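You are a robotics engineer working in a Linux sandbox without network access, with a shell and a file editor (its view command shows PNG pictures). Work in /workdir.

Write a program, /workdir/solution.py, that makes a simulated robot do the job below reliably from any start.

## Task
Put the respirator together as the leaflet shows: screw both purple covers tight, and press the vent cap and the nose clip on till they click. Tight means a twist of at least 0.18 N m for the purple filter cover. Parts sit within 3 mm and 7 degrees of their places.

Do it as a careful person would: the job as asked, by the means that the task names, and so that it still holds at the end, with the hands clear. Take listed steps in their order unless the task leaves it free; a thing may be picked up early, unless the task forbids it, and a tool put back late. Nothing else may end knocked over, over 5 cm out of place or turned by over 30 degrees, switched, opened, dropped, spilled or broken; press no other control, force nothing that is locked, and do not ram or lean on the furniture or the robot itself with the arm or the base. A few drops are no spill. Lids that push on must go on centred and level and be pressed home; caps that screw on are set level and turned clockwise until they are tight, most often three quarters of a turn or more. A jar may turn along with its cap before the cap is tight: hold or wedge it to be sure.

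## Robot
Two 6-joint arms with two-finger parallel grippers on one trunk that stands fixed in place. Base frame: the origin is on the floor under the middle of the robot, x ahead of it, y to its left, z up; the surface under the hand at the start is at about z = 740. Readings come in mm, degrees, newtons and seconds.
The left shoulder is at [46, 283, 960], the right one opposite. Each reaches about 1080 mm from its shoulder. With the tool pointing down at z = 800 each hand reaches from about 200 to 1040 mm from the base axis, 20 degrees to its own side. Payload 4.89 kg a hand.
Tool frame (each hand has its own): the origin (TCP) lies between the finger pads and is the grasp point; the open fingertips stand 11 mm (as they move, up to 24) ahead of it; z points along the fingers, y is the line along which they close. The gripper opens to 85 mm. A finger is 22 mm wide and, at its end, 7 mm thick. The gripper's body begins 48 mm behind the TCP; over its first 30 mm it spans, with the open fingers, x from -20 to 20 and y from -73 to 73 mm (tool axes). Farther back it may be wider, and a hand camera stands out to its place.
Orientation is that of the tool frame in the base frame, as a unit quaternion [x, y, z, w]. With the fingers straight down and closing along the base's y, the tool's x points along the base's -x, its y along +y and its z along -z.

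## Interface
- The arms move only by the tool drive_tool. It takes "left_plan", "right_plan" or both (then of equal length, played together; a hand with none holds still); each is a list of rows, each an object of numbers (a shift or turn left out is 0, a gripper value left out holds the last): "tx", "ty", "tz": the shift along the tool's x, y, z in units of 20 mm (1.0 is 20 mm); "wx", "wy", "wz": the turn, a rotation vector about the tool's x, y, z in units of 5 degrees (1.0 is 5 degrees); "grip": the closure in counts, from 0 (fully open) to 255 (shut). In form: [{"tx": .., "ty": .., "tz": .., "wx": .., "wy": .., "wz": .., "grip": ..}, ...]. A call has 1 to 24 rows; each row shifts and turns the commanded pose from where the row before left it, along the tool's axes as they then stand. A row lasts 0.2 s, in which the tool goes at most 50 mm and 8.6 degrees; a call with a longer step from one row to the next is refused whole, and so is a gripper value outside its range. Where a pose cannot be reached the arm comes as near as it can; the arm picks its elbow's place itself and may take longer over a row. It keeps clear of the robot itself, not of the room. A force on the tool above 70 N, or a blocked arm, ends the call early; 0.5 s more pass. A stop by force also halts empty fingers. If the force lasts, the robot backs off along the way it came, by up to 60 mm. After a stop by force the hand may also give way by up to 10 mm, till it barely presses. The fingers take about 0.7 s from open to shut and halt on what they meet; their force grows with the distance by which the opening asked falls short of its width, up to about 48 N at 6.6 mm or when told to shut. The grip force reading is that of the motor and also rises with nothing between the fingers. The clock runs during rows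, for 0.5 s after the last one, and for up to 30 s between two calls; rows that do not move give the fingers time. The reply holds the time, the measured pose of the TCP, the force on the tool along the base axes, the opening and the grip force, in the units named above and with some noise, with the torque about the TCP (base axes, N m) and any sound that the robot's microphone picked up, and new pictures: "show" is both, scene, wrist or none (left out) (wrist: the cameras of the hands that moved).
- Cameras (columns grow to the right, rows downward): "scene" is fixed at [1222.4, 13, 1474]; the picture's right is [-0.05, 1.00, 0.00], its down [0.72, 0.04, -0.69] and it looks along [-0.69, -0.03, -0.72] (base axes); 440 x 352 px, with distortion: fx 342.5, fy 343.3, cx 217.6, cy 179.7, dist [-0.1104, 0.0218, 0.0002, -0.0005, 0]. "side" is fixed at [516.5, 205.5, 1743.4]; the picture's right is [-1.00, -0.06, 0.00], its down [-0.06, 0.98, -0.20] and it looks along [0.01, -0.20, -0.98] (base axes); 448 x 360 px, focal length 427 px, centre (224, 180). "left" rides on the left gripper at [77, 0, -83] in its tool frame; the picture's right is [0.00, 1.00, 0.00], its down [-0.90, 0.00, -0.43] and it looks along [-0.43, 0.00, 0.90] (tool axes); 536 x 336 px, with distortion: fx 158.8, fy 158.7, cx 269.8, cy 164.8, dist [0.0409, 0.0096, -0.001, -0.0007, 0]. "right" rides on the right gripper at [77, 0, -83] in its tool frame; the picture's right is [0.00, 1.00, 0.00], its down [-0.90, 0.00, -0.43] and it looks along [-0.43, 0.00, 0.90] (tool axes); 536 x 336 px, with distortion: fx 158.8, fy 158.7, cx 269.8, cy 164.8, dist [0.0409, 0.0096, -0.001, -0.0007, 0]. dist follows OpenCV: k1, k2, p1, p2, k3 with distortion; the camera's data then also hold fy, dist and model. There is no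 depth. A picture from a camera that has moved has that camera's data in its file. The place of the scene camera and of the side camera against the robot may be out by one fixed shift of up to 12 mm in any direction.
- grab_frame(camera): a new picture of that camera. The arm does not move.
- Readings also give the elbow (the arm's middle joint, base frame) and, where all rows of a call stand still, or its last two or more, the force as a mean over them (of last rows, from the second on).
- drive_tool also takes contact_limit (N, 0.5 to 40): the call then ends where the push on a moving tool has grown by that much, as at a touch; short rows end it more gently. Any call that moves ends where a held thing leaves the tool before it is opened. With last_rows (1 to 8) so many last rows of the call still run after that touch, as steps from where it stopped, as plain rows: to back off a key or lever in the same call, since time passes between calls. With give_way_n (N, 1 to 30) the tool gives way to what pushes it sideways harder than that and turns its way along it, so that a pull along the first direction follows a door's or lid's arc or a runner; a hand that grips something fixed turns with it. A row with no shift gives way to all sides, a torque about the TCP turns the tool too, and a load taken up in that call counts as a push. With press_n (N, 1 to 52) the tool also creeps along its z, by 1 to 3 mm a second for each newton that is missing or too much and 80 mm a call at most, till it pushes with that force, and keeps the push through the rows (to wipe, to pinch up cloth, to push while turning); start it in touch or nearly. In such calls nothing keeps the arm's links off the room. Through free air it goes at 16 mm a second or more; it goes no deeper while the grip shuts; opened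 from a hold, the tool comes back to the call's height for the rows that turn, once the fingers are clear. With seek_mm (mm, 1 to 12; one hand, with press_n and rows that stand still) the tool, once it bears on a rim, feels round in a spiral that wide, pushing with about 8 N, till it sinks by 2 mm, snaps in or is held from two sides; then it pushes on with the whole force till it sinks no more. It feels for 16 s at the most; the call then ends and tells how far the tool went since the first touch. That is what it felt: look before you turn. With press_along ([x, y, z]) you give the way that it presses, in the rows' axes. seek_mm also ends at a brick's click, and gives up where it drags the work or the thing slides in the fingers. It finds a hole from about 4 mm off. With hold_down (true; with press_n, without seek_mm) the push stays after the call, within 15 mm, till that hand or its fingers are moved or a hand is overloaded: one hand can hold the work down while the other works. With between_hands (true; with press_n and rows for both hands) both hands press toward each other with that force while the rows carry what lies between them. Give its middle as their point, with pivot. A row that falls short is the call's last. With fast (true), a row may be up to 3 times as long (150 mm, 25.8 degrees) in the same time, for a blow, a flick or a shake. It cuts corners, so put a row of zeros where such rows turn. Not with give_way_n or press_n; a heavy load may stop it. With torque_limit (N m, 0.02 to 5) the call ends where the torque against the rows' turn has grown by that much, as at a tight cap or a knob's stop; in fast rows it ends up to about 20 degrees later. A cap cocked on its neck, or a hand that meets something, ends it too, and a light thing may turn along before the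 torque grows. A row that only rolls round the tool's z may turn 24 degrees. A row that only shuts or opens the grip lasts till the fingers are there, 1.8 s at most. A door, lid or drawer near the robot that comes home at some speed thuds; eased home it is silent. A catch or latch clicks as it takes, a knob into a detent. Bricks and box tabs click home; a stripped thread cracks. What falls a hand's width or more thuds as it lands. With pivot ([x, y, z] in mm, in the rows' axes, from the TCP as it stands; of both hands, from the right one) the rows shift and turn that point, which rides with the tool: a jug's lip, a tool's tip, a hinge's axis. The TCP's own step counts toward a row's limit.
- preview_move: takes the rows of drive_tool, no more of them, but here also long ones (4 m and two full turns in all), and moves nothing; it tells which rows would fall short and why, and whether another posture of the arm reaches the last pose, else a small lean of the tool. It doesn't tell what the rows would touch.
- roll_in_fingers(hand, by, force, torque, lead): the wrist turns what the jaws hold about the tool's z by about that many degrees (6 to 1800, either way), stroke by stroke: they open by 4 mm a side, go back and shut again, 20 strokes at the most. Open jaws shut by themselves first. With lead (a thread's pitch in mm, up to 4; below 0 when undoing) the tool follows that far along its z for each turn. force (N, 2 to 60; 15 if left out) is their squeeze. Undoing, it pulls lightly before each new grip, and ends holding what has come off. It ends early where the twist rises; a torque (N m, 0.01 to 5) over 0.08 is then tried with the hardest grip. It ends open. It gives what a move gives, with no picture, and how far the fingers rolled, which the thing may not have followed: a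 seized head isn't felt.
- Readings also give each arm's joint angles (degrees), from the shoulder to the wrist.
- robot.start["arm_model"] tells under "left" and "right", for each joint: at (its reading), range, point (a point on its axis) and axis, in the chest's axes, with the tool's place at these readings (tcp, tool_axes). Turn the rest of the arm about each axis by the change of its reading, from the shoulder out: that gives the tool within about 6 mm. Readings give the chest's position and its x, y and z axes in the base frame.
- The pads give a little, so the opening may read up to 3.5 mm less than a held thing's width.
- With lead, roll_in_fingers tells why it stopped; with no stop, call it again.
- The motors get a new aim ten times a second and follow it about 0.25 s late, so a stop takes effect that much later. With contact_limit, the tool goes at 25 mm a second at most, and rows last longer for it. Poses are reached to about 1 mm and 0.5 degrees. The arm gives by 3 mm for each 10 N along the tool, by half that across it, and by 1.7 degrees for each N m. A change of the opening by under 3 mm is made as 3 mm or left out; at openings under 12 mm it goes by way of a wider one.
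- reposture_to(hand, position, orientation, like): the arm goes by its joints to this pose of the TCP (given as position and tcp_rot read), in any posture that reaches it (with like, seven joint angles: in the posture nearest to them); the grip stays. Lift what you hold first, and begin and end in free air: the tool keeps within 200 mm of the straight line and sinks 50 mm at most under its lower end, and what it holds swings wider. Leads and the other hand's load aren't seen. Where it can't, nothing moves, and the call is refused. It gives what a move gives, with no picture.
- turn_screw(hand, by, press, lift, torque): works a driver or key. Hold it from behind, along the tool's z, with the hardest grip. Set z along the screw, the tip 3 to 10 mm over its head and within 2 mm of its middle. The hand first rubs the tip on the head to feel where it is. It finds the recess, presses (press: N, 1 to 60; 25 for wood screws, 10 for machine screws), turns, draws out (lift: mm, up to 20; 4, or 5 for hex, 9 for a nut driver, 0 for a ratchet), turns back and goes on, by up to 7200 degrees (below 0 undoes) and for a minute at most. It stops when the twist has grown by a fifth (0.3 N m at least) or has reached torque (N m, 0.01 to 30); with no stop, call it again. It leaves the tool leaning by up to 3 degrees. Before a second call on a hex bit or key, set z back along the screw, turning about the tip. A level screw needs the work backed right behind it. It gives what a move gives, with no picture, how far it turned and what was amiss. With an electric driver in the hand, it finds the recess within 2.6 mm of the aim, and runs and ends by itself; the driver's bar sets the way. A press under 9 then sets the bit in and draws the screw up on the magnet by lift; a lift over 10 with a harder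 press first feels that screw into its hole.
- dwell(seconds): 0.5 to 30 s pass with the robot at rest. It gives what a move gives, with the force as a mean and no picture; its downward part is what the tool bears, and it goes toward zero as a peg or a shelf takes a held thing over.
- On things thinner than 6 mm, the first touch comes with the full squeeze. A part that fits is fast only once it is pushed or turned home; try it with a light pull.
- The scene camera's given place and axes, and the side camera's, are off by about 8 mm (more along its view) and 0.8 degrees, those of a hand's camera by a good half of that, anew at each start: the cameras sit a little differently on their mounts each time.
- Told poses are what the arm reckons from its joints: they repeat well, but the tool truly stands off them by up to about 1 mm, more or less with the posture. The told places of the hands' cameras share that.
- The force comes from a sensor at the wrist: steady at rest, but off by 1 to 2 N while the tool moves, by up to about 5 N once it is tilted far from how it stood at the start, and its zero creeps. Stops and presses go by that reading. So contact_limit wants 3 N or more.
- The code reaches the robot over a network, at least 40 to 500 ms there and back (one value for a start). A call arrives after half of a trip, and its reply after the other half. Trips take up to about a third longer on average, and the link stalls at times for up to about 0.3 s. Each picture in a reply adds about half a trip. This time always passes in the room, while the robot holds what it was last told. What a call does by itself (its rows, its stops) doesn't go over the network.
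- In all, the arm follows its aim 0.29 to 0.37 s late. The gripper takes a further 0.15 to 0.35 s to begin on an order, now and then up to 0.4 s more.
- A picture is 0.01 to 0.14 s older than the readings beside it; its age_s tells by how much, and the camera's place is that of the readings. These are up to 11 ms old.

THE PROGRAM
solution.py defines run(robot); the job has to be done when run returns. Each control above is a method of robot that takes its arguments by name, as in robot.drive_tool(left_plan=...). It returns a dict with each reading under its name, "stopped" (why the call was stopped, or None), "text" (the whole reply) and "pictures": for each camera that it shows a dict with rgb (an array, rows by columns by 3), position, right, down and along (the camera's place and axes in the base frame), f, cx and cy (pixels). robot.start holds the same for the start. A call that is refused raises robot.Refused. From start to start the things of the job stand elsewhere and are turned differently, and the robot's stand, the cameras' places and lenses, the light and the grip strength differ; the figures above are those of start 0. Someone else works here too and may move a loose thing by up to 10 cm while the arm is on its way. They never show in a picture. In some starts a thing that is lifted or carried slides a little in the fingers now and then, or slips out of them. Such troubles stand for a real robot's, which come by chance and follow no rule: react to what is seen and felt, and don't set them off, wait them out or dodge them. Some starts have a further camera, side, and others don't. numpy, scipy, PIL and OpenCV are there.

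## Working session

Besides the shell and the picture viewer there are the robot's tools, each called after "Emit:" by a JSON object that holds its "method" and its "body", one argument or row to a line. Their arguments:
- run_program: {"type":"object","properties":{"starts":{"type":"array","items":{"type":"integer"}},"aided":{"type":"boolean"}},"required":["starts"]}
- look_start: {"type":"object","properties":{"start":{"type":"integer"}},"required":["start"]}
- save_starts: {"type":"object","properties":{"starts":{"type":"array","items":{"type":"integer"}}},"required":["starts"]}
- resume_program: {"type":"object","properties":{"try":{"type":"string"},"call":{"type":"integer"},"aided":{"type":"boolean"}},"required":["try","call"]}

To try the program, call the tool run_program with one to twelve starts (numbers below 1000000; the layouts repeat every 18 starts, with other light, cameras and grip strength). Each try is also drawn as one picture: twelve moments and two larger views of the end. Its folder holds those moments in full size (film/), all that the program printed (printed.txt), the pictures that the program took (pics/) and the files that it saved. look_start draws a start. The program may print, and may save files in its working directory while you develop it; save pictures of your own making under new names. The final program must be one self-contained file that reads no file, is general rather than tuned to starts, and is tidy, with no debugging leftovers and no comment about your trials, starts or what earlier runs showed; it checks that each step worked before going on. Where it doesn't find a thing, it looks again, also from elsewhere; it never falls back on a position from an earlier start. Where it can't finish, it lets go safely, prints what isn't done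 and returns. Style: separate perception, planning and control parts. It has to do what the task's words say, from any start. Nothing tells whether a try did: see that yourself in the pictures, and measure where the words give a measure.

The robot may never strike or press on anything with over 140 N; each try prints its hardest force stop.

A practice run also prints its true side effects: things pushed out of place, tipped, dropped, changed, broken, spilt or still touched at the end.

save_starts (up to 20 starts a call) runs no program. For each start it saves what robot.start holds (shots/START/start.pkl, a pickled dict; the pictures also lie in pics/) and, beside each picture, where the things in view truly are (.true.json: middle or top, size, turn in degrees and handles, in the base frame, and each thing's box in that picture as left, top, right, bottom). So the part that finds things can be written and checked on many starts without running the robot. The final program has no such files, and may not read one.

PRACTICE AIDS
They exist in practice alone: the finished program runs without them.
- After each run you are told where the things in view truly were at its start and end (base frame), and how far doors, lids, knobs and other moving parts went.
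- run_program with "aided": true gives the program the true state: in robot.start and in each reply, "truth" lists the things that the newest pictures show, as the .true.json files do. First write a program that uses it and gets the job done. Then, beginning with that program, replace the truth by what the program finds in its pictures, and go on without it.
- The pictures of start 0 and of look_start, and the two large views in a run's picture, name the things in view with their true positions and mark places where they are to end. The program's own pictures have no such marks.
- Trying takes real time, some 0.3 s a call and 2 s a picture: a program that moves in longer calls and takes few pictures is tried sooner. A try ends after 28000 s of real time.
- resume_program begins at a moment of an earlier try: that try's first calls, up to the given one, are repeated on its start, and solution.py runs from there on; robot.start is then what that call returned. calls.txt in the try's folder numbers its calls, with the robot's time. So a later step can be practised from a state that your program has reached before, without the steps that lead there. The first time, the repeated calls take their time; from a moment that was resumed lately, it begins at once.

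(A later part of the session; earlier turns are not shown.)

```bash
cd /workdir && cat src/b_x_parts.py src/b_y_scene.py
```

```text
# ---- Loose parts. ----

@dataclass(frozen=True)
class Kind:
    """A kind of part. Its outline lies `face` above its foot."""
    name: str
    count: int
    tint: str
    width: float
    face: float
    height: float
    length: float = 0.0                     # of a part that isn't round
    bore: float = 0.0
    spokes: tuple = ()                      # radii between which its top has dark slots
    knob: float = 0.0                       # width of what rises above the outline
    stand: float = 0.0                      # height of the rails that it is laid out on

    @property
    def radius(self):
        return np.hypot(self.width, self.length) / 2

    def distance(self, points):
        """Signed distance from the outline."""
        if self.length:
            return box_distance(points, self.length, self.width, 5.0)
        return norm(points[..., :2]) - self.width / 2

    def outline(self):
        if self.length:
            return rounded(self.length, self.width, 5.0, self.face, 2.0)
        return circle(self.width / 2, self.face)


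VALVE = Kind("valve disc", 3, "blue", 24.0, 1.7, 11.0, knob=12.0)
RING = Kind("sealing ring", 2, "warm", 51.3, 5.0, 5.0, bore=31.0, stand=8.0)
CLIP = Kind("nose clip", 1, "warm", 20.0, 11.0, 12.0, length=40.0)
CAP = Kind("vent cap", 1, "plain", 39.0, 19.5, 21.0, spokes=(6.0, 15.0))
CARTRIDGE = Kind("filter cartridge", 2, "plain", 52.0, 26.0, 26.0, spokes=(8.0, 20.0))
DISC = Kind("filter disc", 2, "plain", 46.0, 5.0, 5.0, stand=8.0)
COVER = Kind("filter cover", 2, "purple", 65.4, 28.0, 41.0, knob=48.0)
KINDS = (VALVE, RING, CLIP, CAP, CARTRIDGE, DISC, COVER)


@dataclass(eq=False)
class Part:
    kind: Kind
    pose: np.ndarray
    score: float = 1.0
    astray: bool = False                    # it has fallen onto the mask or against it


def match_part(view, kind, points, yaws):
    """For each yaw, how well each place of a top view fits as the middle of a part's outline."""
    colours = view.sample(view.project(points))
    tint, light = view.tint(kind.tint, colours), view.brightness(colours)
    span, cell, scores = kind.radius * 2 + 20, norm(points[0, 1] - points[0, 0]), []
    for yaw in yaws:
        offsets = grid(make_pose((0, 0), 0, -yaw), span, span, cell)
        distance, radius = kind.distance(offsets), norm(offsets)
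        inside, around = (distance < -1) & (radius >= kind.bore / 2), (distance > 3) & (distance < 9)
        fits = mean_over(tint, inside)
        if kind.tint == "plain":
            first, last = kind.spokes or (6.0, 17.0)
            for angle in range(0, 360, 90):
                side = offsets[..., :2] @ bearing(angle) >= 0.6 * radius
                rim = mean_over(light, inside & side & (radius > last))
                slots = rim - mean_over(light, side & (radius > first) & (radius < last))
                lighter = rim - mean_over(light, around & side)
                shows = (slots + 0.02) / 0.1 if kind.spokes else np.minimum(1.5 - np.abs(slots) / 0.1, lighter / 0.1)
                fits = np.min([fits, shows, 2 * mean_over(tint, inside & side) - 1], axis=0)
        scores.append(np.maximum(fits, 0) * (1 - mean_over(tint, around)))
    return np.array(scores)


def find_parts(views, area, size, cell=2.0):
    """All parts that views from above show in an area, the clearest first."""
    found = []
    for kind in KINDS:
        points = grid(area, size[0] + 130, size[1] + 130, cell, kind.stand + kind.face)
        yaws = np.arange(0, 180, 15) if kind.length else [0]
        scores, total = 0, 0
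        for view in views:
            slant = norm((view.eye - points)[..., :2]) / (view.eye - points)[..., 2]
            whole = cv2.erode(view.sees(points).astype(np.uint8), np.ones((int(kind.width / cell) + 1,) * 2))
            weight = whole * np.exp(-(slant / 0.5) ** 2)
            scores, total = scores + match_part(view, kind, points, yaws) * weight, total + weight
        scores = scores / np.maximum(total, 0.02)
        best = scores.max(0)
        for row, column in np.argwhere((best > 0.2) & (best == cv2.dilate(best, np.ones((7, 7))))):
            pose = make_pose(points[row, column], area[2] + kind.stand, area[3] + yaws[scores[:, row, column].argmax()])
            found.append(Part(kind, pose, best[row, column]))
    parts = []
    for part in sorted(found, key=lambda part: -part.score):
        if all(norm((part.pose - other.pose)[:2]) > 0.4 * (part.kind.width + other.kind.width) for other in parts):
            parts.append(part)
    return [part for part in parts if box_distance(to_local(area, part.pose[:3]), *size) < 0]


def shows_part(view, kind, pose):
    """Whether a view of the mask shows a part's own colours at this pose, and not those of its bare seat."""
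    outer, inner = (view.sample(view.project(to_world(pose, kind.outline()[0][None] * [k, k, 1]))) for k in (0.8, 0.6))
    if kind.tint == "plain":
        return view.tint("plain", inner).mean() > 0.78 and (bool(kind.spokes) or view.brightness(inner).std() < 0.155)
    glaring = view.tint("teal", outer) * (kind.tint == "blue")      # glare turns blue to teal
    return np.maximum(view.tint(kind.tint, outer), glaring).mean() > 0.35


def part_edges(view, pose, reach, kind):
    """A part's silhouette: its foot where its side faces the camera, and its face elsewhere."""
    def judge(inner, outer):
        lighter = (view.brightness(inner) - view.brightness(outer) - 0.05) / 0.15
        differs = np.maximum(1 - view.tint(kind.tint, outer), lighter)
        return 2 * view.tint(kind.tint, inner) * np.minimum(differs, 1) - 0.3

    (points, normals), eye = kind.outline(), to_local(pose, view.eye)
    points[((eye - points) * normals).sum(1) > 0, 2] = 0
    knob = [(0, 0, z, kind.knob / 2) for z in np.linspace(kind.face + 1, kind.height, 3) if kind.knob]
    return Edges(view, pose, points, normals, judge, reach, ~hidden(eye, points, knob, 1.5))


def fit_part(views, kind, pose, free):
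    return fit_outline(views, pose, partial(part_edges, kind=kind), free + [YAW] * bool(kind.length))


def fit_stray(views, kind, pose):
    """Fits a part at any height and tilt, and tells how well the three best views show it so."""
    pose, shares = fit_part(views, kind, pose, [X, Y, Z, LEAN_X, LEAN_Y])
    if norm(pose[4:]) < 10:
        pose, shares = fit_part(views, kind, pose * (X + Y + Z), [X, Y, Z])
    return pose, np.sort(shares)[-3:].mean()


def find_strays(views, kind, mask, cell=3.0):
    """The thin parts of a kind that views from all sides show on the mask or close around it."""
    offsets = grid(np.zeros(6), kind.width + 20, kind.width + 20, cell)
    distance = kind.distance(offsets)
    inside, around = (distance < -2) & (norm(offsets) >= kind.bore / 2), (distance > 2) & (distance < 9)
    points = np.array([grid(mask, 330, 330, cell, z) for z in range(5, 110, 9)])
    scores = []
    for view in views:
        colours = view.sample(view.project(points))
        shade = view.tint(kind.tint, colours) * np.clip(view.brightness(colours) + 0.9, 0, 1) * view.sees(points)
        scores.append([mean_over(layer, inside) - mean_over(layer, around) for layer in shade])
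    scores = np.sort(scores, axis=0)[-3:].mean(0) * (box_distance(to_local(mask, points), *PLATE) < NEAR_PLATE)
    peaks = (scores == maximum_filter(scores, 5)) & (scores > 0.15)
    strays = []
    for point in points[peaks][np.argsort(-scores[peaks])[:10]]:
        leans = [(0, 0)] + [30 * bearing(angle) for angle in range(0, 360, 90)]
        fits = [fit_stray(views, kind, make_pose(point, point[2] - kind.face, 0, lean)) for lean in leans]
        pose, share = fit_stray(views, kind, max(fits, key=lambda fit: fit[1])[0])
        if share > 0.61 and sum(shows_part(view, kind, pose) for view in views) > 1:
            strays.append(Part(kind, pose, share, astray=True))
    return strays


def measure_part(views, part, floor):
    """Fits a loose part to a view from above and any closer ones; None if they disagree.

    It lies level on the board or on its rails unless the views clearly show otherwise.
    """
    if part.astray:                         # it has just been measured from all sides
        return part.pose
    kind = part.kind
    fits = [fit_part(views, kind, make_pose(part.pose, floor + height, part.pose[3]), [X, Y])
            for height in {0.0, kind.stand}]
    pose, shares = max(fits, key=lambda fit: fit[1].mean())
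    if len(views) == 1:
        return pose
    leans = [part.pose[4:]] + [30 * bearing(angle) for angle in range(0, 360, 90) if shares.min() < 0.7]
    fits = [fit_part(views, kind, np.r_[part.pose[:4], lean], [X, Y, Z, LEAN_X, LEAN_Y]) for lean in leans]
    free, free_shares = max(fits, key=lambda fit: fit[1].mean())
    if (norm(free[4:]) > 16 or abs(free[2] - pose[2]) > 4) and free_shares.min() > max(shares.min() + 0.1, 0.4):
        return free
    (above, _), (close, share) = (fit_part([view], kind, pose, [X, Y]) for view in (views[0], views[-1]))
    return above if share[0] > 0.2 and norm((above - close)[:2]) < 3.5 else None


def seat_offset(view, kind, place):
    """How far off its place a view clearly shows a part, or None if the part is neither there nor just beside it."""
    starts = [place] + [place + np.r_[8 * bearing(angle), 0, 0, 0, 0] for angle in range(0, 360, 45)]
    fits = [fit_part([view], kind, start, [X, Y]) for start in starts if shows_part(view, kind, start)]
    pose, shares = max(fits, key=lambda fit: fit[1][0], default=(place, [0]))
    if shares[0] > 0.45 and norm((pose - place)[:2]) > 3.3 and shows_part(view, kind, pose):
        return (pose - place) * (X + Y)
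    return np.zeros(6) if shows_part(view, kind, place) else None


class Scene:
    """What is known of the board, the mask and the parts."""

    def __init__(self, board):
        self.board, self.mask = board, None
        self.parts, self.rails = [], []
        self.discs = list(MASK_BODY)        # the mask with what is fitted to it

    @property
    def floor(self):
        return self.board[2]

    def on_rails(self, part):
        return any(norm(part.pose[:3] - rail) < 4.5 for rail in self.rails)

    def note_parts(self, views, area, size, forget):
        """Enters the parts that these views show in an area; within `forget` of its middle they replace all others."""
        def apart(part, others):
            return all(norm((part.pose - other.pose)[:2]) > 20 for other in others)

        found = [part for part in find_parts(views, area, size)
                 if box_distance(to_local(self.mask, part.pose[:3]), *PLATE) > 0
                 and box_distance(to_local(self.board, part.pose[:3]), *BOARD) < (80 if part.score > 0.55 else 0)]
        near = [part for part in found if norm((part.pose - area)[:2]) < forget]
        self.parts = near + [part for part in self.parts if norm((part.pose - area)[:2]) >= forget and apart(part, near)]
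        self.parts += [part for part in found if part.score > 0.6 and apart(part, self.parts)]

    def cup_under(self, part):
        local = to_local(self.mask, part.pose[:3])
        return next((cup for cup in CUPS if local[2] > RIM - 20 and norm(local[:2] - cup) < 7), None)

    def note_stray(self, stray):
        self.parts = [stray] + [part for part in self.parts if part.kind is not stray.kind
                                or box_distance(to_local(self.mask, part.pose[:3]), *PLATE) > NEAR_PLATE]

    def note_mask(self, view):
        """Follows the mask; tells whether this view shows it well enough to aim by."""
        for yaws in (np.arange(-8, 9, 4), np.arange(-60, 61, 4)):
            rough = match_mask(view, self.mask, 130, self.mask[3] + yaws, self.discs)[1]
            pose, share = fit_mask(view, rough, self.discs)
            if share > 0.2:
                self.mask = pose
                return norm((pose[:3] - view.eye)[:2]) < 45
        return False

    def mask_stayed(self, view):
        pose, share = fit_mask(view, self.mask, self.discs)
        return share > 0.06 and norm((pose - self.mask)[:2]) < 2.5

    def note_fitted(self, step):
        self.discs += [(*step.xy, step.foot + z, step.kind.radius) for z in (0, step.kind.face)]
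        if step.kind.knob:
            self.discs.append((*step.xy, step.foot + step.kind.height, step.kind.knob / 2))
```

Emit:
{"method": "run_program", "body": {
  "starts": [4001,4002,4003,4004,4005,4006,4007,4008,4009,4010,4011,4012]
}}

```text
start 4001: the program ran to its end; ended at 949 s after 586 calls; force stops 0; side effects: none; picture: runs/044_start4001/film.png
truly, at the start (base frame, mm): respirator mask middle [746.0, -33.0, 789.0], turned 130.0 degrees; blue valve disc middle [617.0, 88.0, 754.0], turned -154.0 degrees; blue valve disc middle [744.0, 276.0, 754.0], turned -118.0 degrees; blue valve disc middle [559.0, -101.0, 754.0], turned 151.0 degrees; orange sealing ring middle [720.0, 171.0, 759.0], turned -135.0 degrees; grey filter cartridge middle [791.0, 100.0, 762.0], turned -135.0 degrees; white filter disc middle [815.0, 210.0, 759.0], turned -135.0 degrees; orange sealing ring middle [508.0, -41.0, 759.0], turned -135.0 degrees; grey filter cartridge middle [617.0, -156.0, 762.0], turned -172.0 degrees; white filter disc middle [469.0, -136.0, 759.0], turned -135.0 degrees; purple filter cover middle [932.0, 105.0, 769.0], turned -30.0 degrees; purple filter cover middle [531.0, -295.0, 769.0], turned 29.0 degrees; silver vent cap middle [667.0, 213.0, 759.0], turned -176.0 degrees; yellow nose clip middle [592.0, -228.0, 755.0], turned 164.0 degrees; teal project board middle [681.0, -2.0, 748.0], turned -135.0 degrees; leaflet middle [920.0, -173.0, 873.0], turned -132.0 degrees
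truly, at the end (base frame, mm): respirator mask middle [745.0, -33.0, 789.0], turned 130.0 degrees; blue valve disc middle [716.0, 3.0, 822.0], turned -149.0 degrees; blue valve disc middle [774.0, -68.0, 822.0], turned 151.0 degrees; orange sealing ring middle [717.0, 2.0, 819.0], turned -139.0 degrees; grey filter cartridge middle [716.0, 2.0, 835.0], turned -136.0 degrees; white filter disc middle [716.0, 2.0, 848.0], turned -133.0 degrees; orange sealing ring middle [774.0, -69.0, 819.0], turned -137.0 degrees; grey filter cartridge middle [775.0, -68.0, 835.0], turned -167.0 degrees; white filter disc middle [774.0, -68.0, 848.0], turned -132.0 degrees; purple filter cover middle [715.0, 3.0, 843.0], turned -46.0 degrees; purple filter cover middle [774.0, -68.0, 843.0], turned 18.0 degrees; silver vent cap middle [785.0, 0.0, 824.0], turned -176.0 degrees; yellow nose clip middle [709.0, -62.0, 817.0], turned 130.0 degrees

start 4002: the program ran to its end; ended at 1002 s after 565 calls; force stops 0; side effects: none; picture: runs/044_start4002/film.png
truly, at the start (base frame, mm): respirator mask middle [725.0, -64.0, 789.0], turned 50.0 degrees; blue valve disc middle [831.0, 306.0, 754.0], turned -111.0 degrees; blue valve disc middle [542.0, 16.0, 754.0], turned 120.0 degrees; blue valve disc middle [651.0, 109.0, 754.0], turned 66.0 degrees; orange sealing ring middle [720.0, 171.0, 759.0], turned -135.0 degrees; grey filter cartridge middle [901.0, 221.0, 762.0], turned 39.0 degrees; white filter disc middle [815.0, 210.0, 759.0], turned -135.0 degrees; orange sealing ring middle [508.0, -41.0, 759.0], turned -135.0 degrees; grey filter cartridge middle [832.0, 72.0, 762.0], turned 172.0 degrees; white filter disc middle [469.0, -136.0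, 759.0], turned -135.0 degrees; purple filter cover middle [972.0, 90.0, 769.0], turned 165.0 degrees; purple filter cover middle [507.0, -264.0, 769.0], turned -153.0 degrees; silver vent cap middle [766.0, 255.0, 759.0], turned 26.0 degrees; yellow nose clip middle [404.0, -184.0, 755.0], turned 130.0 degrees; teal project board middle [681.0, -2.0, 748.0], turned -135.0 degrees; leaflet middle [894.0, -234.0, 873.0], turned -132.0 degrees
truly, at the end (base frame, mm): respirator mask middle [724.0, -65.0, 789.0], turned 49.0 degrees; blue valve disc middle [763.0, -99.0, 824.0], turned -117.0 degrees; blue valve disc middle [754.0, -31.0, 822.0], turned 113.0 degrees; blue valve disc middle [694.0, -100.0, 822.0], turned 60.0 degrees; orange sealing ring middle [754.0, -29.0, 819.0], turned -142.0 degrees; grey filter cartridge middle [694.0, -100.0, 835.0], turned 38.0 degrees; white filter disc middle [753.0, -30.0, 848.0], turned -135.0 degrees; orange sealing ring middle [693.0, -101.0, 819.0], turned -145.0 degrees; grey filter cartridge middle [755.0, -30.0, 835.0], turned 171.0 degrees; white filter disc middle [694.0, -100.0, 848.0], turned -141.0 degrees; purple filter cover middle [694.0, -100.0, 843.0], turned 145.0 degrees; purple filter cover middle [754.0, -30.0, 843.0], turned -173.0 degrees; silver vent cap middle [763.0, -99.0, 824.0], turned 21.0 degrees; yellow nose clip middle [689.0, -35.0, 817.0], turned 49.0 degrees

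start 4003: the program ran to its end; ended at 1046 s after 573 calls; force stops 0; side effects: none; picture: runs/044_start4003/film.png
truly, at the start (base frame, mm): respirator mask middle [681.0, -2.0, 789.0], turned -135.0 degrees; blue valve disc middle [900.0, 237.0, 754.0], turned 41.0 degrees; blue valve disc middle [392.0, -28.0, 754.0], turned -59.0 degrees; blue valve disc middle [539.0, 98.0, 754.0], turned 49.0 degrees; orange sealing ring middle [684.0, 206.0, 759.0], turned -135.0 degrees; grey filter cartridge middle [748.0, 156.0, 762.0], turned 162.0 degrees; white filter disc middle [780.0, 245.0, 759.0], turned -135.0 degrees; orange sealing ring middle [472.0, -6.0, 759.0], turned -135.0 degrees; grey filter cartridge middle [472.0, -239.0, 762.0], turned -146.0 degrees; white filter disc middle [433.0, -101.0, 759.0], turned -135.0 degrees; purple filter cover middle [595.0, 128.0, 769.0], turned -142.0 degrees; purple filter cover middle [382.0, -165.0, 769.0], turned 49.0 degrees; silver vent cap middle [710.0, 296.0, 759.0], turned 133.0 degrees; yellow nose clip middle [598.0, -191.0, 755.0], turned -20.0 degrees; teal project board middle [646.0, 33.0, 748.0], turned -135.0 degrees; leaflet middle [853.0, -197.0, 873.0], turned -132.0 degrees
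truly, at the end (base frame, mm): respirator mask middle [682.0, -2.0, 789.0], turned -135.0 degrees; blue valve disc middle [714.0, 31.0, 822.0], turned 37.0 degrees; blue valve disc middle [645.0, 35.0, 824.0], turned -55.0 degrees; blue valve disc middle [649.0, -34.0, 822.0], turned 44.0 degrees; orange sealing ring middle [650.0, -36.0, 819.0], turned -134.0 degrees; grey filter cartridge middle [650.0, -35.0, 835.0], turned 167.0 degrees; white filter disc middle [650.0, -34.0, 848.0], turned -129.0 degrees; orange sealing ring middle [715.0, 30.0, 819.0], turned -133.0 degrees; grey filter cartridge middle [715.0, 31.0, 835.0], turned -141.0 degrees; white filter disc middle [715.0, 31.0, 848.0], turned -142.0 degrees; purple filter cover middle [649.0, -34.0, 843.0], turned -149.0 degrees; purple filter cover middle [714.0, 31.0, 843.0], turned 41.0 degrees; silver vent cap middle [645.0, 35.0, 824.0], turned 128.0 degrees; yellow nose clip middle [714.0, -34.0, 817.0], turned 45.0 degrees

start 4004: the program ran to its end; ended at 677 s after 414 calls; force stops 0; side effects: none; picture: runs/044_start4004/film.png
truly, at the start (base frame, mm): respirator mask middle [710.0, -111.0, 789.0], turned -135.0 degrees; blue valve disc middle [713.0, 188.0, 754.0], turned 141.0 degrees; blue valve disc middle [493.0, -18.0, 752.0], turned -119.0 degrees; blue valve disc middle [400.0, -168.0, 754.0], turned 145.0 degrees; orange sealing ring middle [713.0, 97.0, 759.0], turned -135.0 degrees; grey filter cartridge middle [849.0, -63.0, 762.0], turned -46.0 degrees; white filter disc middle [809.0, 137.0, 759.0], turned -135.0 degrees; orange sealing ring middle [502.0, -115.0, 759.0], turned -135.0 degrees; grey filter cartridge middle [614.0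, -256.0, 762.0], turned 28.0 degrees; white filter disc middle [463.0, -211.0, 759.0], turned -135.0 degrees; purple filter cover middle [769.0, 25.0, 769.0], turned 65.0 degrees; purple filter cover middle [383.0, -261.0, 769.0], turned -43.0 degrees; silver vent cap middle [658.0, 17.0, 759.0], turned 166.0 degrees; yellow nose clip middle [562.0, -56.0, 755.0], turned 43.0 degrees; leaflet middle [875.0, -320.0, 873.0], turned -130.0 degrees; teal project board middle [675.0, -76.0, 748.0], turned -135.0 degrees
truly, at the end (base frame, mm): respirator mask middle [710.0, -111.0, 789.0], turned -135.0 degrees; blue valve disc middle [742.0, -78.0, 822.0], turned 162.0 degrees; blue valve disc middle [678.0, -144.0, 822.0], turned -113.0 degrees; blue valve disc middle [673.0, -74.0, 824.0], turned 145.0 degrees; orange sealing ring middle [797.0, -62.0, 762.0], turned -36.0 degrees; grey filter cartridge middle [849.0, -63.0, 762.0], turned -46.0 degrees; white filter disc middle [809.0, 137.0, 759.0], turned -135.0 degrees; orange sealing ring middle [502.0, -115.0, 759.0], turned -135.0 degrees; grey filter cartridge middle [614.0, -256.0, 762.0], turned 28.0 degrees; white filter disc middle [463.0, -211.0, 759.0], turned -135.0 degrees; purple filter cover middle [769.0, 25.0, 769.0], turned 65.0 degrees; purple filter cover middle [383.0, -261.0, 769.0], turned -43.0 degrees; silver vent cap middle [658.0, 17.0, 759.0], turned 166.0 degrees; yellow nose clip middle [562.0, -56.0, 755.0], turned 43.0 degrees
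Stopped: the fingers did not close on the sealing ring. Not done: sealing ring (first cup), sealing ring (second cup), nose clip (nose), vent cap (vent), filter cartridge (first cup), filter cartridge (second cup), filter disc (first cup), filter disc (second cup), filter cover (first cup), filter cover (second cup).

start 4005: the program ran to its end; ended at 1045 s after 604 calls; force stops 0; side effects: none; picture: runs/044_start4005/film.png
truly, at the start (base frame, mm): respirator mask middle [752.0, -144.0, 789.0], turned -135.0 degrees; blue valve disc middle [890.0, 165.0, 754.0], turned -112.0 degrees; blue valve disc middle [827.0, 163.0, 754.0], turned 148.0 degrees; blue valve disc middle [723.0, 12.0, 754.0], turned -150.0 degrees; orange sealing ring middle [755.0, 65.0, 759.0], turned -135.0 degrees; grey filter cartridge middle [826.0, -6.0, 762.0], turned -135.0 degrees; white filter disc middle [851.0, 104.0, 759.0], turned -135.0 degrees; orange sealing ring middle [543.0, -147.0, 759.0], turned -135.0 degrees; grey filter cartridge middle [595.0, -213.0, 762.0], turned -92.0 degrees; white filter disc middle [504.0, -243.0, 759.0], turned -135.0 degrees; purple filter cover middle [977.0, 10.0, 769.0], turned -59.0 degrees; purple filter cover middle [438.0, -301.0, 769.0], turned 12.0 degrees; silver vent cap middle [658.0, 59.0, 759.0], turned -71.0 degrees; yellow nose clip middle [532.0, -394.0, 755.0], turned 97.0 degrees; teal project board middle [716.0, -108.0, 748.0], turned -135.0 degrees; leaflet middle [985.0, -251.0, 873.0], turned -140.0 degrees
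truly, at the end (base frame, mm): respirator mask middle [750.0, -144.0, 789.0], turned -135.0 degrees; blue valve disc middle [713.0, -107.0, 824.0], turned -112.0 degrees; blue valve disc middle [782.0, -111.0, 822.0], turned 150.0 degrees; blue valve disc middle [717.0, -176.0, 822.0], turned -72.0 degrees; orange sealing ring middle [718.0, -176.0, 819.0], turned -90.0 degrees; grey filter cartridge middle [718.0, -177.0, 835.0], turned -130.0 degrees; white filter disc middle [783.0, -112.0, 848.0], turned -130.0 degrees; orange sealing ring middle [783.0, -112.0, 819.0], turned -131.0 degrees; grey filter cartridge middle [783.0, -111.0, 835.0], turned -96.0 degrees; white filter disc middle [717.0, -177.0, 848.0], turned -141.0 degrees; purple filter cover middle [717.0, -176.0, 843.0], turned -80.0 degrees; purple filter cover middle [782.0, -111.0, 843.0], turned 7.0 degrees; silver vent cap middle [713.0, -107.0, 824.0], turned 10.0 degrees; yellow nose clip middle [783.0, -176.0, 817.0], turned 45.0 degrees

start 4006: the program ran to its end; ended at 1116 s after 591 calls; force stops 0; side effects: none; picture: runs/044_start4006/film.png
truly, at the start (base frame, mm): respirator mask middle [716.0, -37.0, 789.0], turned -135.0 degrees; blue valve disc middle [433.0, -63.0, 754.0], turned 96.0 degrees; blue valve disc middle [635.0, -256.0, 754.0], turned 48.0 degrees; blue valve disc middle [565.0, 125.0, 751.0], turned 63.0 degrees; orange sealing ring middle [720.0, 171.0, 759.0], turned -135.0 degrees; grey filter cartridge middle [660.0, 110.0, 762.0], turned -175.0 degrees; white filter disc middle [815.0, 210.0, 759.0], turned -135.0 degrees; orange sealing ring middle [508.0, -41.0, 759.0], turned -135.0 degrees; grey filter cartridge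 middle [658.0, -170.0, 762.0], turned 33.0 degrees; white filter disc middle [469.0, -136.0, 759.0], turned -135.0 degrees; purple filter cover middle [983.0, 170.0, 769.0], turned -108.0 degrees; purple filter cover middle [477.0, -237.0, 769.0], turned -53.0 degrees; silver vent cap middle [769.0, 99.0, 759.0], turned 94.0 degrees; yellow nose clip middle [538.0, -156.0, 755.0], turned -13.0 degrees; teal project board middle [681.0, -2.0, 748.0], turned -135.0 degrees; leaflet middle [857.0, -256.0, 873.0], turned -137.0 degrees
truly, at the end (base frame, mm): respirator mask middle [716.0, -38.0, 789.0], turned -135.0 degrees; blue valve disc middle [679.0, -1.0, 824.0], turned 89.0 degrees; blue valve disc middle [749.0, -5.0, 822.0], turned 50.0 degrees; blue valve disc middle [683.0, -70.0, 822.0], turned 66.0 degrees; orange sealing ring middle [683.0, -71.0, 819.0], turned -139.0 degrees; grey filter cartridge middle [684.0, -71.0, 835.0], turned 179.0 degrees; white filter disc middle [683.0, -70.0, 848.0], turned -130.0 degrees; orange sealing ring middle [749.0, -7.0, 819.0], turned -132.0 degrees; grey filter cartridge middle [749.0, -5.0, 835.0], turned 38.0 degrees; white filter disc middle [749.0, -6.0, 848.0], turned -138.0 degrees; purple filter cover middle [749.0, -5.0, 843.0], turned -138.0 degrees; purple filter cover middle [683.0, -70.0, 843.0], turned -67.0 degrees; silver vent cap middle [679.0, -1.0, 824.0], turned 98.0 degrees; yellow nose clip middle [748.0, -70.0, 817.0], turned 45.0 degrees

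start 4007: the program ran to its end; ended at 914 s after 573 calls; force stops 0; side effects: none; picture: runs/044_start4007/film.png
truly, at the start (base frame, mm): respirator mask middle [752.0, -73.0, 789.0], turned -135.0 degrees; blue valve disc middle [653.0, -133.0, 754.0], turned -20.0 degrees; blue valve disc middle [710.0, -250.0, 754.0], turned -180.0 degrees; blue valve disc middle [660.0, 112.0, 754.0], turned -93.0 degrees; orange sealing ring middle [755.0, 136.0, 759.0], turned -135.0 degrees; grey filter cartridge middle [805.0, 255.0, 762.0], turned 12.0 degrees; white filter disc middle [851.0, 175.0, 759.0], turned -135.0 degrees; orange sealing ring middle [543.0, -76.0, 759.0], turned -135.0 degrees; grey filter cartridge middle [626.0, -190.0, 762.0], turned 139.0 degrees; white filter disc middle [504.0, -172.0, 759.0], turned -135.0 degrees; purple filter cover middle [907.0, 60.0, 769.0], turned 72.0 degrees; purple filter cover middle [598.0, -342.0, 769.0], turned -93.0 degrees; silver vent cap middle [847.0, -7.0, 759.0], turned 117.0 degrees; yellow nose clip middle [550.0, 27.0, 755.0], turned -50.0 degrees; teal project board middle [716.0, -37.0, 748.0], turned -135.0 degrees; leaflet middle [943.0, -251.0, 873.0], turned -126.0 degrees
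truly, at the end (base frame, mm): respirator mask middle [750.0, -73.0, 789.0], turned -135.0 degrees; blue valve disc middle [718.0, -106.0, 822.0], turned -15.0 degrees; blue valve disc middle [782.0, -41.0, 822.0], turned 175.0 degrees; blue valve disc middle [713.0, -37.0, 824.0], turned -68.0 degrees; orange sealing ring middle [719.0, -107.0, 819.0], turned -139.0 degrees; grey filter cartridge middle [783.0, -41.0, 835.0], turned 47.0 degrees; white filter disc middle [718.0, -106.0, 848.0], turned -139.0 degrees; orange sealing ring middle [784.0, -41.0, 819.0], turned -132.0 degrees; grey filter cartridge middle [719.0, -106.0, 835.0], turned 134.0 degrees; white filter disc middle [783.0, -41.0, 848.0], turned -129.0 degrees; purple filter cover middle [718.0, -106.0, 843.0], turned 53.0 degrees; purple filter cover middle [783.0, -41.0, 843.0], turned -110.0 degrees; silver vent cap middle [713.0, -37.0, 824.0], turned 113.0 degrees; yellow nose clip middle [783.0, -106.0, 817.0], turned -135.0 degrees

start 4008: the program ran to its end; ended at 1239 s after 597 calls; force stops 0; side effects: none; picture: runs/044_start4008/film.png
truly, at the start (base frame, mm): respirator mask middle [716.0, -108.0, 789.0], turned -135.0 degrees; blue valve disc middle [758.0, 189.0, 754.0], turned -157.0 degrees; blue valve disc middle [904.0, -22.0, 754.0], turned 78.0 degrees; blue valve disc middle [679.0, -243.0, 754.0], turned -118.0 degrees; orange sealing ring middle [720.0, 100.0, 759.0], turned -135.0 degrees; grey filter cartridge middle [805.0, -2.0, 762.0], turned -150.0 degrees; white filter disc middle [815.0, 139.0, 759.0], turned -135.0 degrees; orange sealing ring middle [508.0, -112.0, 759.0], turned -135.0 degrees; grey filter cartridge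 middle [582.0, -216.0, 762.0], turned -125.0 degrees; white filter disc middle [469.0, -207.0, 759.0], turned -135.0 degrees; purple filter cover middle [834.0, 222.0, 769.0], turned -133.0 degrees; purple filter cover middle [406.0, -171.0, 769.0], turned -45.0 degrees; silver vent cap middle [964.0, 96.0, 759.0], turned -76.0 degrees; yellow nose clip middle [590.0, -371.0, 755.0], turned 50.0 degrees; leaflet middle [846.0, -316.0, 873.0], turned -135.0 degrees; teal project board middle [681.0, -73.0, 748.0], turned -135.0 degrees
truly, at the end (base frame, mm): respirator mask middle [717.0, -105.0, 789.0], turned -134.0 degrees; blue valve disc middle [749.0, -71.0, 822.0], turned -142.0 degrees; blue valve disc middle [680.0, -68.0, 824.0], turned 90.0 degrees; blue valve disc middle [685.0, -138.0, 822.0], turned -114.0 degrees; orange sealing ring middle [686.0, -138.0, 819.0], turned -140.0 degrees; grey filter cartridge middle [685.0, -138.0, 835.0], turned -149.0 degrees; white filter disc middle [686.0, -137.0, 848.0], turned -131.0 degrees; orange sealing ring middle [748.0, -72.0, 819.0], turned -135.0 degrees; grey filter cartridge middle [750.0, -71.0, 835.0], turned -119.0 degrees; white filter disc middle [749.0, -71.0, 848.0], turned -142.0 degrees; purple filter cover middle [685.0, -138.0, 843.0], turned -134.0 degrees; purple filter cover middle [749.0, -71.0, 843.0], turned -61.0 degrees; silver vent cap middle [680.0, -68.0, 824.0], turned -105.0 degrees; yellow nose clip middle [750.0, -137.0, 817.0], turned 46.0 degrees

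start 4009: the program ran to its end; ended at 1213 s after 584 calls; force stops 0; side effects: none; picture: runs/044_start4009/film.png
truly, at the start (base frame, mm): respirator mask middle [678.0, 103.0, 789.0], turned 135.0 degrees; blue valve disc middle [836.0, 255.0, 754.0], turned 73.0 degrees; blue valve disc middle [648.0, -44.0, 754.0], turned 96.0 degrees; blue valve disc middle [360.0, -8.0, 754.0], turned -164.0 degrees; orange sealing ring middle [684.0, 277.0, 759.0], turned -135.0 degrees; grey filter cartridge middle [504.0, 163.0, 762.0], turned -92.0 degrees; white filter disc middle [780.0, 316.0, 759.0], turned -135.0 degrees; orange sealing ring middle [472.0, 65.0, 759.0], turned -135.0 degrees; grey filter cartridge middle [445.0, -165.0, 762.0], turned -114.0 degrees; white filter disc middle [433.0, -30.0, 759.0], turned -135.0 degrees; purple filter cover middle [945.0, 197.0, 769.0], turned 100.0 degrees; purple filter cover middle [517.0, -73.0, 769.0], turned 52.0 degrees; silver vent cap middle [644.0, 230.0, 759.0], turned -123.0 degrees; yellow nose clip middle [600.0, -6.0, 755.0], turned -168.0 degrees; leaflet middle [837.0, -117.0, 873.0], turned -141.0 degrees; teal project board middle [646.0, 104.0, 748.0], turned -135.0 degrees
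truly, at the end (base frame, mm): respirator mask middle [675.0, 103.0, 789.0], turned 136.0 degrees; blue valve disc middle [708.0, 71.0, 822.0], turned 78.0 degrees; blue valve disc middle [642.0, 135.0, 822.0], turned 92.0 degrees; blue valve disc middle [711.0, 140.0, 824.0], turned -164.0 degrees; orange sealing ring middle [642.0, 135.0, 819.0], turned -135.0 degrees; grey filter cartridge middle [643.0, 135.0, 835.0], turned -92.0 degrees; white filter disc middle [643.0, 136.0, 848.0], turned -142.0 degrees; orange sealing ring middle [708.0, 71.0, 819.0], turned -134.0 degrees; grey filter cartridge middle [709.0, 71.0, 835.0], turned -112.0 degrees; white filter disc middle [708.0, 71.0, 848.0], turned -129.0 degrees; purple filter cover middle [708.0, 71.0, 843.0], turned 80.0 degrees; purple filter cover middle [642.0, 135.0, 843.0], turned 47.0 degrees; silver vent cap middle [712.0, 140.0, 824.0], turned -122.0 degrees; yellow nose clip middle [643.0, 70.0, 817.0], turned 136.0 degrees

start 4010: the program ran to its end; ended at 1067 s after 582 calls; force stops 0; side effects: none; picture: runs/044_start4010/film.png
truly, at the start (base frame, mm): respirator mask middle [716.0, -108.0, 789.0], turned -135.0 degrees; blue valve disc middle [614.0, -156.0, 754.0], turned -4.0 degrees; blue valve disc middle [468.0, -40.0, 750.0], turned 130.0 degrees; blue valve disc middle [540.0, -54.0, 754.0], turned -60.0 degrees; orange sealing ring middle [720.0, 100.0, 759.0], turned -135.0 degrees; grey filter cartridge middle [637.0, 21.0, 762.0], turned 116.0 degrees; white filter disc middle [815.0, 139.0, 759.0], turned -135.0 degrees; orange sealing ring middle [508.0, -112.0, 759.0], turned -135.0 degrees; grey filter cartridge middle [421.0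, -260.0, 762.0], turned 66.0 degrees; white filter disc middle [469.0, -207.0, 759.0], turned -135.0 degrees; purple filter cover middle [955.0, 133.0, 769.0], turned -75.0 degrees; purple filter cover middle [381.0, -172.0, 769.0], turned -28.0 degrees; silver vent cap middle [862.0, -8.0, 759.0], turned 28.0 degrees; yellow nose clip middle [588.0, -367.0, 755.0], turned 166.0 degrees; teal project board middle [681.0, -73.0, 748.0], turned -135.0 degrees; leaflet middle [932.0, -268.0, 873.0], turned -124.0 degrees
truly, at the end (base frame, mm): respirator mask middle [711.0, -110.0, 789.0], turned -135.0 degrees; blue valve disc middle [679.0, -143.0, 822.0], turned -4.0 degrees; blue valve disc middle [675.0, -74.0, 824.0], turned 126.0 degrees; blue valve disc middle [744.0, -78.0, 822.0], turned -60.0 degrees; orange sealing ring middle [745.0, -78.0, 819.0], turned -102.0 degrees; grey filter cartridge middle [680.0, -143.0, 835.0], turned 151.0 degrees; white filter disc middle [679.0, -142.0, 848.0], turned -99.0 degrees; orange sealing ring middle [680.0, -142.0, 819.0], turned -136.0 degrees; grey filter cartridge middle [745.0, -78.0, 835.0], turned 74.0 degrees; white filter disc middle [744.0, -79.0, 848.0], turned -129.0 degrees; purple filter cover middle [679.0, -143.0, 843.0], turned -93.0 degrees; purple filter cover middle [744.0, -78.0, 843.0], turned -40.0 degrees; silver vent cap middle [675.0, -73.0, 824.0], turned 28.0 degrees; yellow nose clip middle [744.0, -143.0, 817.0], turned -135.0 degrees

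start 4011: the program ran to its end; ended at 954 s after 559 calls; force stops 0; side effects: none; picture: runs/044_start4011/film.png
truly, at the start (base frame, mm): respirator mask middle [681.0, -73.0, 789.0], turned -135.0 degrees; blue valve disc middle [909.0, 161.0, 754.0], turned -72.0 degrees; blue valve disc middle [708.0, 235.0, 754.0], turned -19.0 degrees; blue valve disc middle [409.0, -100.0, 754.0], turned 36.0 degrees; orange sealing ring middle [684.0, 136.0, 759.0], turned -135.0 degrees; grey filter cartridge middle [795.0, 37.0, 762.0], turned -24.0 degrees; white filter disc middle [780.0, 175.0, 759.0], turned -135.0 degrees; orange sealing ring middle [472.0, -76.0, 759.0], turned -135.0 degrees; grey filter cartridge middle [502.0, 17.0, 762.0], turned 150.0 degrees; white filter disc middle [433.0, -172.0, 759.0], turned -135.0 degrees; purple filter cover middle [799.0, 266.0, 769.0], turned -48.0 degrees; purple filter cover middle [559.0, -245.0, 769.0], turned 53.0 degrees; silver vent cap middle [827.0, -37.0, 759.0], turned -49.0 degrees; yellow nose clip middle [600.0, 88.0, 755.0], turned 114.0 degrees; leaflet middle [869.0, -230.0, 873.0], turned -132.0 degrees; teal project board middle [646.0, -37.0, 748.0], turned -135.0 degrees
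truly, at the end (base frame, mm): respirator mask middle [679.0, -72.0, 789.0], turned -135.0 degrees; blue valve disc middle [642.0, -35.0, 824.0], turned -68.0 degrees; blue valve disc middle [711.0, -39.0, 822.0], turned -24.0 degrees; blue valve disc middle [647.0, -104.0, 822.0], turned 41.0 degrees; orange sealing ring middle [713.0, -40.0, 819.0], turned -132.0 degrees; grey filter cartridge middle [648.0, -105.0, 835.0], turned -19.0 degrees; white filter disc middle [647.0, -104.0, 848.0], turned -129.0 degrees; orange sealing ring middle [647.0, -106.0, 819.0], turned -138.0 degrees; grey filter cartridge middle [713.0, -40.0, 835.0], turned 156.0 degrees; white filter disc middle [712.0, -39.0, 848.0], turned -130.0 degrees; purple filter cover middle [712.0, -39.0, 843.0], turned -67.0 degrees; purple filter cover middle [647.0, -105.0, 843.0], turned 34.0 degrees; silver vent cap middle [643.0, -35.0, 824.0], turned -49.0 degrees; yellow nose clip middle [712.0, -104.0, 817.0], turned 45.0 degrees

start 4012: the program ran to its end; ended at 1079 s after 599 calls; force stops 0; side effects: none; picture: runs/044_start4012/film.png
truly, at the start (base frame, mm): respirator mask middle [716.0, -108.0, 789.0], turned -135.0 degrees; blue valve disc middle [696.0, 48.0, 754.0], turned -135.0 degrees; blue valve disc middle [534.0, -227.0, 754.0], turned -47.0 degrees; blue valve disc middle [631.0, -13.0, 754.0], turned -65.0 degrees; orange sealing ring middle [720.0, 100.0, 759.0], turned -135.0 degrees; grey filter cartridge middle [791.0, 30.0, 762.0], turned -135.0 degrees; white filter disc middle [815.0, 139.0, 759.0], turned -135.0 degrees; orange sealing ring middle [508.0, -112.0, 759.0], turned -135.0 degrees; grey filter cartridge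 middle [572.0, -299.0, 762.0], turned 47.0 degrees; white filter disc middle [469.0, -207.0, 759.0], turned -135.0 degrees; purple filter cover middle [984.0, 52.0, 769.0], turned -90.0 degrees; purple filter cover middle [394.0, -151.0, 769.0], turned 50.0 degrees; silver vent cap middle [594.0, -157.0, 759.0], turned 6.0 degrees; yellow nose clip middle [617.0, -237.0, 755.0], turned 168.0 degrees; teal project board middle [681.0, -73.0, 748.0], turned -135.0 degrees
truly, at the end (base frame, mm): respirator mask middle [717.0, -108.0, 789.0], turned -135.0 degrees; blue valve disc middle [749.0, -75.0, 822.0], turned -125.0 degrees; blue valve disc middle [680.0, -71.0, 824.0], turned -47.0 degrees; blue valve disc middle [684.0, -140.0, 822.0], turned -76.0 degrees; orange sealing ring middle [685.0, -141.0, 819.0], turned -104.0 degrees; grey filter cartridge middle [750.0, -76.0, 835.0], turned -137.0 degrees; white filter disc middle [684.0, -140.0, 848.0], turned -129.0 degrees; orange sealing ring middle [750.0, -76.0, 819.0], turned -128.0 degrees; grey filter cartridge middle [685.0, -139.0, 835.0], turned 42.0 degrees; white filter disc middle [749.0, -75.0, 848.0], turned -138.0 degrees; purple filter cover middle [684.0, -140.0, 843.0], turned -127.0 degrees; purple filter cover middle [749.0, -75.0, 843.0], turned 33.0 degrees; silver vent cap middle [680.0, -71.0, 824.0], turned 6.0 degrees; yellow nose clip middle [749.0, -140.0, 817.0], turned -135.0 degrees
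```

```bash
cd /workdir && ls runs/044_start4004 runs/044_start4004/film && ls runs/044_start4004/pics | wc -l && sed -n '175,420p' runs/044_start4004/calls.txt | cut -c1-170 | head -260
```

```text
runs/044_start4004:
calls.txt
film
film.png
pics
printed.txt
solution.py

runs/044_start4004/film:
00_0s.png
01_26s.png
02_53s.png
03_93s.png
04_121s.png
05_172s.png
06_228s.png
07_287s.png
08_357s.png
09_447s.png
10_557s.png
11_677s.png
184
175 303.5 s drive_tool
176 304.9 s drive_tool
177 306.6 s drive_tool
178 308.2 s drive_tool
179 311.6 s drive_tool
180 313.1 s drive_tool
181 314.9 s drive_tool
182 316.1 s dwell
183 316.4 s grab_frame
184 320.6 s drive_tool
185 324.6 s drive_tool
186 325.9 s dwell
187 326.1 s grab_frame
188 328.3 s drive_tool
189 330.2 s drive_tool
190 331.5 s dwell
191 331.7 s grab_frame
192 333.0 s drive_tool
193 335.7 s drive_tool
194 336.7 s drive_tool
195 338.3 s drive_tool
196 340.0 s drive_tool
197 341.5 s drive_tool
198 343.9 s drive_tool
199 345.1 s drive_tool
200 346.3 s dwell
201 346.5 s grab_frame
202 349.9 s drive_tool
203 351.2 s dwell
204 351.4 s grab_frame
205 353.6 s drive_tool
206 354.8 s dwell
207 355.1 s grab_frame
208 357.2 s drive_tool
209 358.5 s dwell
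210 358.8 s grab_frame
211 360.8 s drive_tool
212 362.0 s dwell
213 362.2 s grab_frame
214 369.6 s drive_tool
215 374.0 s drive_tool
216 379.2 s drive_tool
217 380.5 s dwell
218 380.7 s grab_frame
219 381.9 s drive_tool
220 384.5 s drive_tool
221 385.6 s drive_tool
222 386.6 s drive_tool
223 387.7 s drive_tool
224 389.4 s drive_tool
225 391.0 s drive_tool
226 392.3 s dwell
227 393.5 s dwell
228 394.7 s dwell
229 395.9 s dwell
230 397.4 s drive_tool
231 398.6 s drive_tool
232 401.2 s drive_tool
233 402.5 s dwell
234 402.8 s grab_frame
235 404.9 s drive_tool
236 406.1 s dwell
237 406.4 s grab_frame
238 408.6 s drive_tool
239 409.8 s dwell
240 410.0 s grab_frame
241 412.2 s drive_tool
242 413.5 s dwell
243 413.7 s grab_frame
244 415.9 s drive_tool
245 417.2 s dwell
246 417.4 s grab_frame
247 424.1 s drive_tool
248 426.5 s drive_tool
249 427.7 s dwell
250 427.9 s grab_frame
251 429.1 s drive_tool
252 431.8 s drive_tool
253 432.8 s drive_tool
254 434.5 s drive_tool
255 435.9 s drive_tool
256 437.1 s dwell
257 438.4 s dwell
258 439.6 s dwell
259 440.8 s dwell
260 442.3 s drive_tool
261 443.5 s drive_tool
262 446.1 s drive_tool
263 447.4 s dwell
264 447.6 s grab_frame
265 449.9 s drive_tool
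266 451.1 s dwell
267 451.3 s grab_frame
268 453.5 s drive_tool
269 454.9 s dwell
270 455.1 s grab_frame
271 457.3 s drive_tool
272 458.5 s dwell
273 458.7 s grab_frame
274 460.9 s drive_tool
275 462.2 s dwell
276 462.4 s grab_frame
277 468.8 s drive_tool
278 471.1 s drive_tool
279 472.4 s dwell
280 472.7 s grab_frame
281 473.9 s drive_tool
282 476.6 s drive_tool
283 477.7 s drive_tool
284 479.4 s drive_tool
285 480.8 s drive_tool
286 482.1 s dwell
287 483.3 s dwell
288 484.5 s dwell
289 485.8 s dwell
290 487.5 s drive_tool
291 488.8 s drive_tool
292 491.4 s drive_tool
293 492.7 s dwell
294 492.9 s grab_frame
295 495.2 s drive_tool
296 496.5 s dwell
297 496.8 s grab_frame
298 499.0 s drive_tool
299 500.2 s dwell
300 500.4 s grab_frame
301 502.6 s drive_tool
302 503.9 s dwell
303 504.1 s grab_frame
304 506.4 s drive_tool
305 507.6 s dwell
306 507.9 s grab_frame
307 512.1 s drive_tool
308 514.4 s drive_tool
309 515.6 s dwell
310 515.9 s grab_frame
311 517.1 s drive_tool
312 519.8 s drive_tool
313 520.8 s drive_tool
314 522.3 s drive_tool
315 523.9 s drive_tool
316 525.1 s dwell
317 526.4 s dwell
318 527.6 s dwell
319 528.9 s dwell
320 530.5 s drive_tool
321 531.7 s drive_tool
322 534.3 s drive_tool
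323 535.5 s dwell
324 535.8 s grab_frame
325 538.0 s drive_tool
326 539.2 s dwell
327 539.5 s grab_frame
328 541.6 s drive_tool
329 542.9 s dwell
330 543.1 s grab_frame
331 545.4 s drive_tool
332 546.7 s dwell
333 547.0 s grab_frame
334 549.1 s drive_tool
335 550.4 s dwell
336 550.6 s grab_frame
337 556.8 s drive_tool
338 559.1 s drive_tool
339 560.3 s dwell
340 560.5 s grab_frame
341 561.8 s drive_tool
342 564.4 s drive_tool
343 565.5 s drive_tool
344 567.2 s drive_tool
345 568.8 s drive_tool
346 570.0 s dwell
347 571.3 s dwell
348 572.5 s dwell
349 573.8 s dwell
350 575.3 s drive_tool
351 576.5 s drive_tool
352 579.0 s drive_tool
353 580.2 s dwell
354 580.5 s grab_frame
355 582.6 s drive_tool
356 583.9 s dwell
357 584.1 s grab_frame
358 586.2 s drive_tool
359 587.5 s dwell
360 587.8 s grab_frame
361 589.9 s drive_tool
362 591.1 s dwell
363 591.4 s grab_frame
364 593.6 s drive_tool
365 594.9 s dwell
366 595.1 s grab_frame
367 603.2 s drive_tool
368 605.5 s drive_tool
369 606.8 s dwell
370 607.0 s grab_frame
371 608.2 s drive_tool
372 610.9 s drive_tool
373 612.0 s drive_tool
374 613.1 s drive_tool
375 614.1 s drive_tool
376 615.6 s drive_tool
377 617.1 s drive_tool
378 618.3 s dwell
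379 619.5 s dwell
380 620.8 s dwell
381 622.0 s dwell
382 623.7 s drive_tool
383 625.0 s drive_tool
384 627.5 s drive_tool
385 628.7 s dwell
386 628.9 s grab_frame
387 631.1 s drive_tool
388 632.4 s dwell
389 632.6 s grab_frame
390 634.8 s drive_tool
391 636.0 s dwell
392 636.2 s grab_frame
393 638.4 s drive_tool
394 639.6 s dwell
395 639.9 s grab_frame
396 642.0 s drive_tool
397 643.3 s dwell
398 643.5 s grab_frame
399 651.5 s drive_tool
400 653.8 s drive_tool
401 655.0 s dwell
402 655.3 s grab_frame
403 656.6 s drive_tool
404 659.2 s drive_tool
405 660.2 s drive_tool
406 661.7 s drive_tool
407 663.2 s drive_tool
408 664.4 s dwell
409 665.7 s dwell
410 667.0 s dwell
411 668.2 s dwell
412 669.9 s drive_tool
413 671.1 s drive_tool
414 676.4 s drive_tool
```

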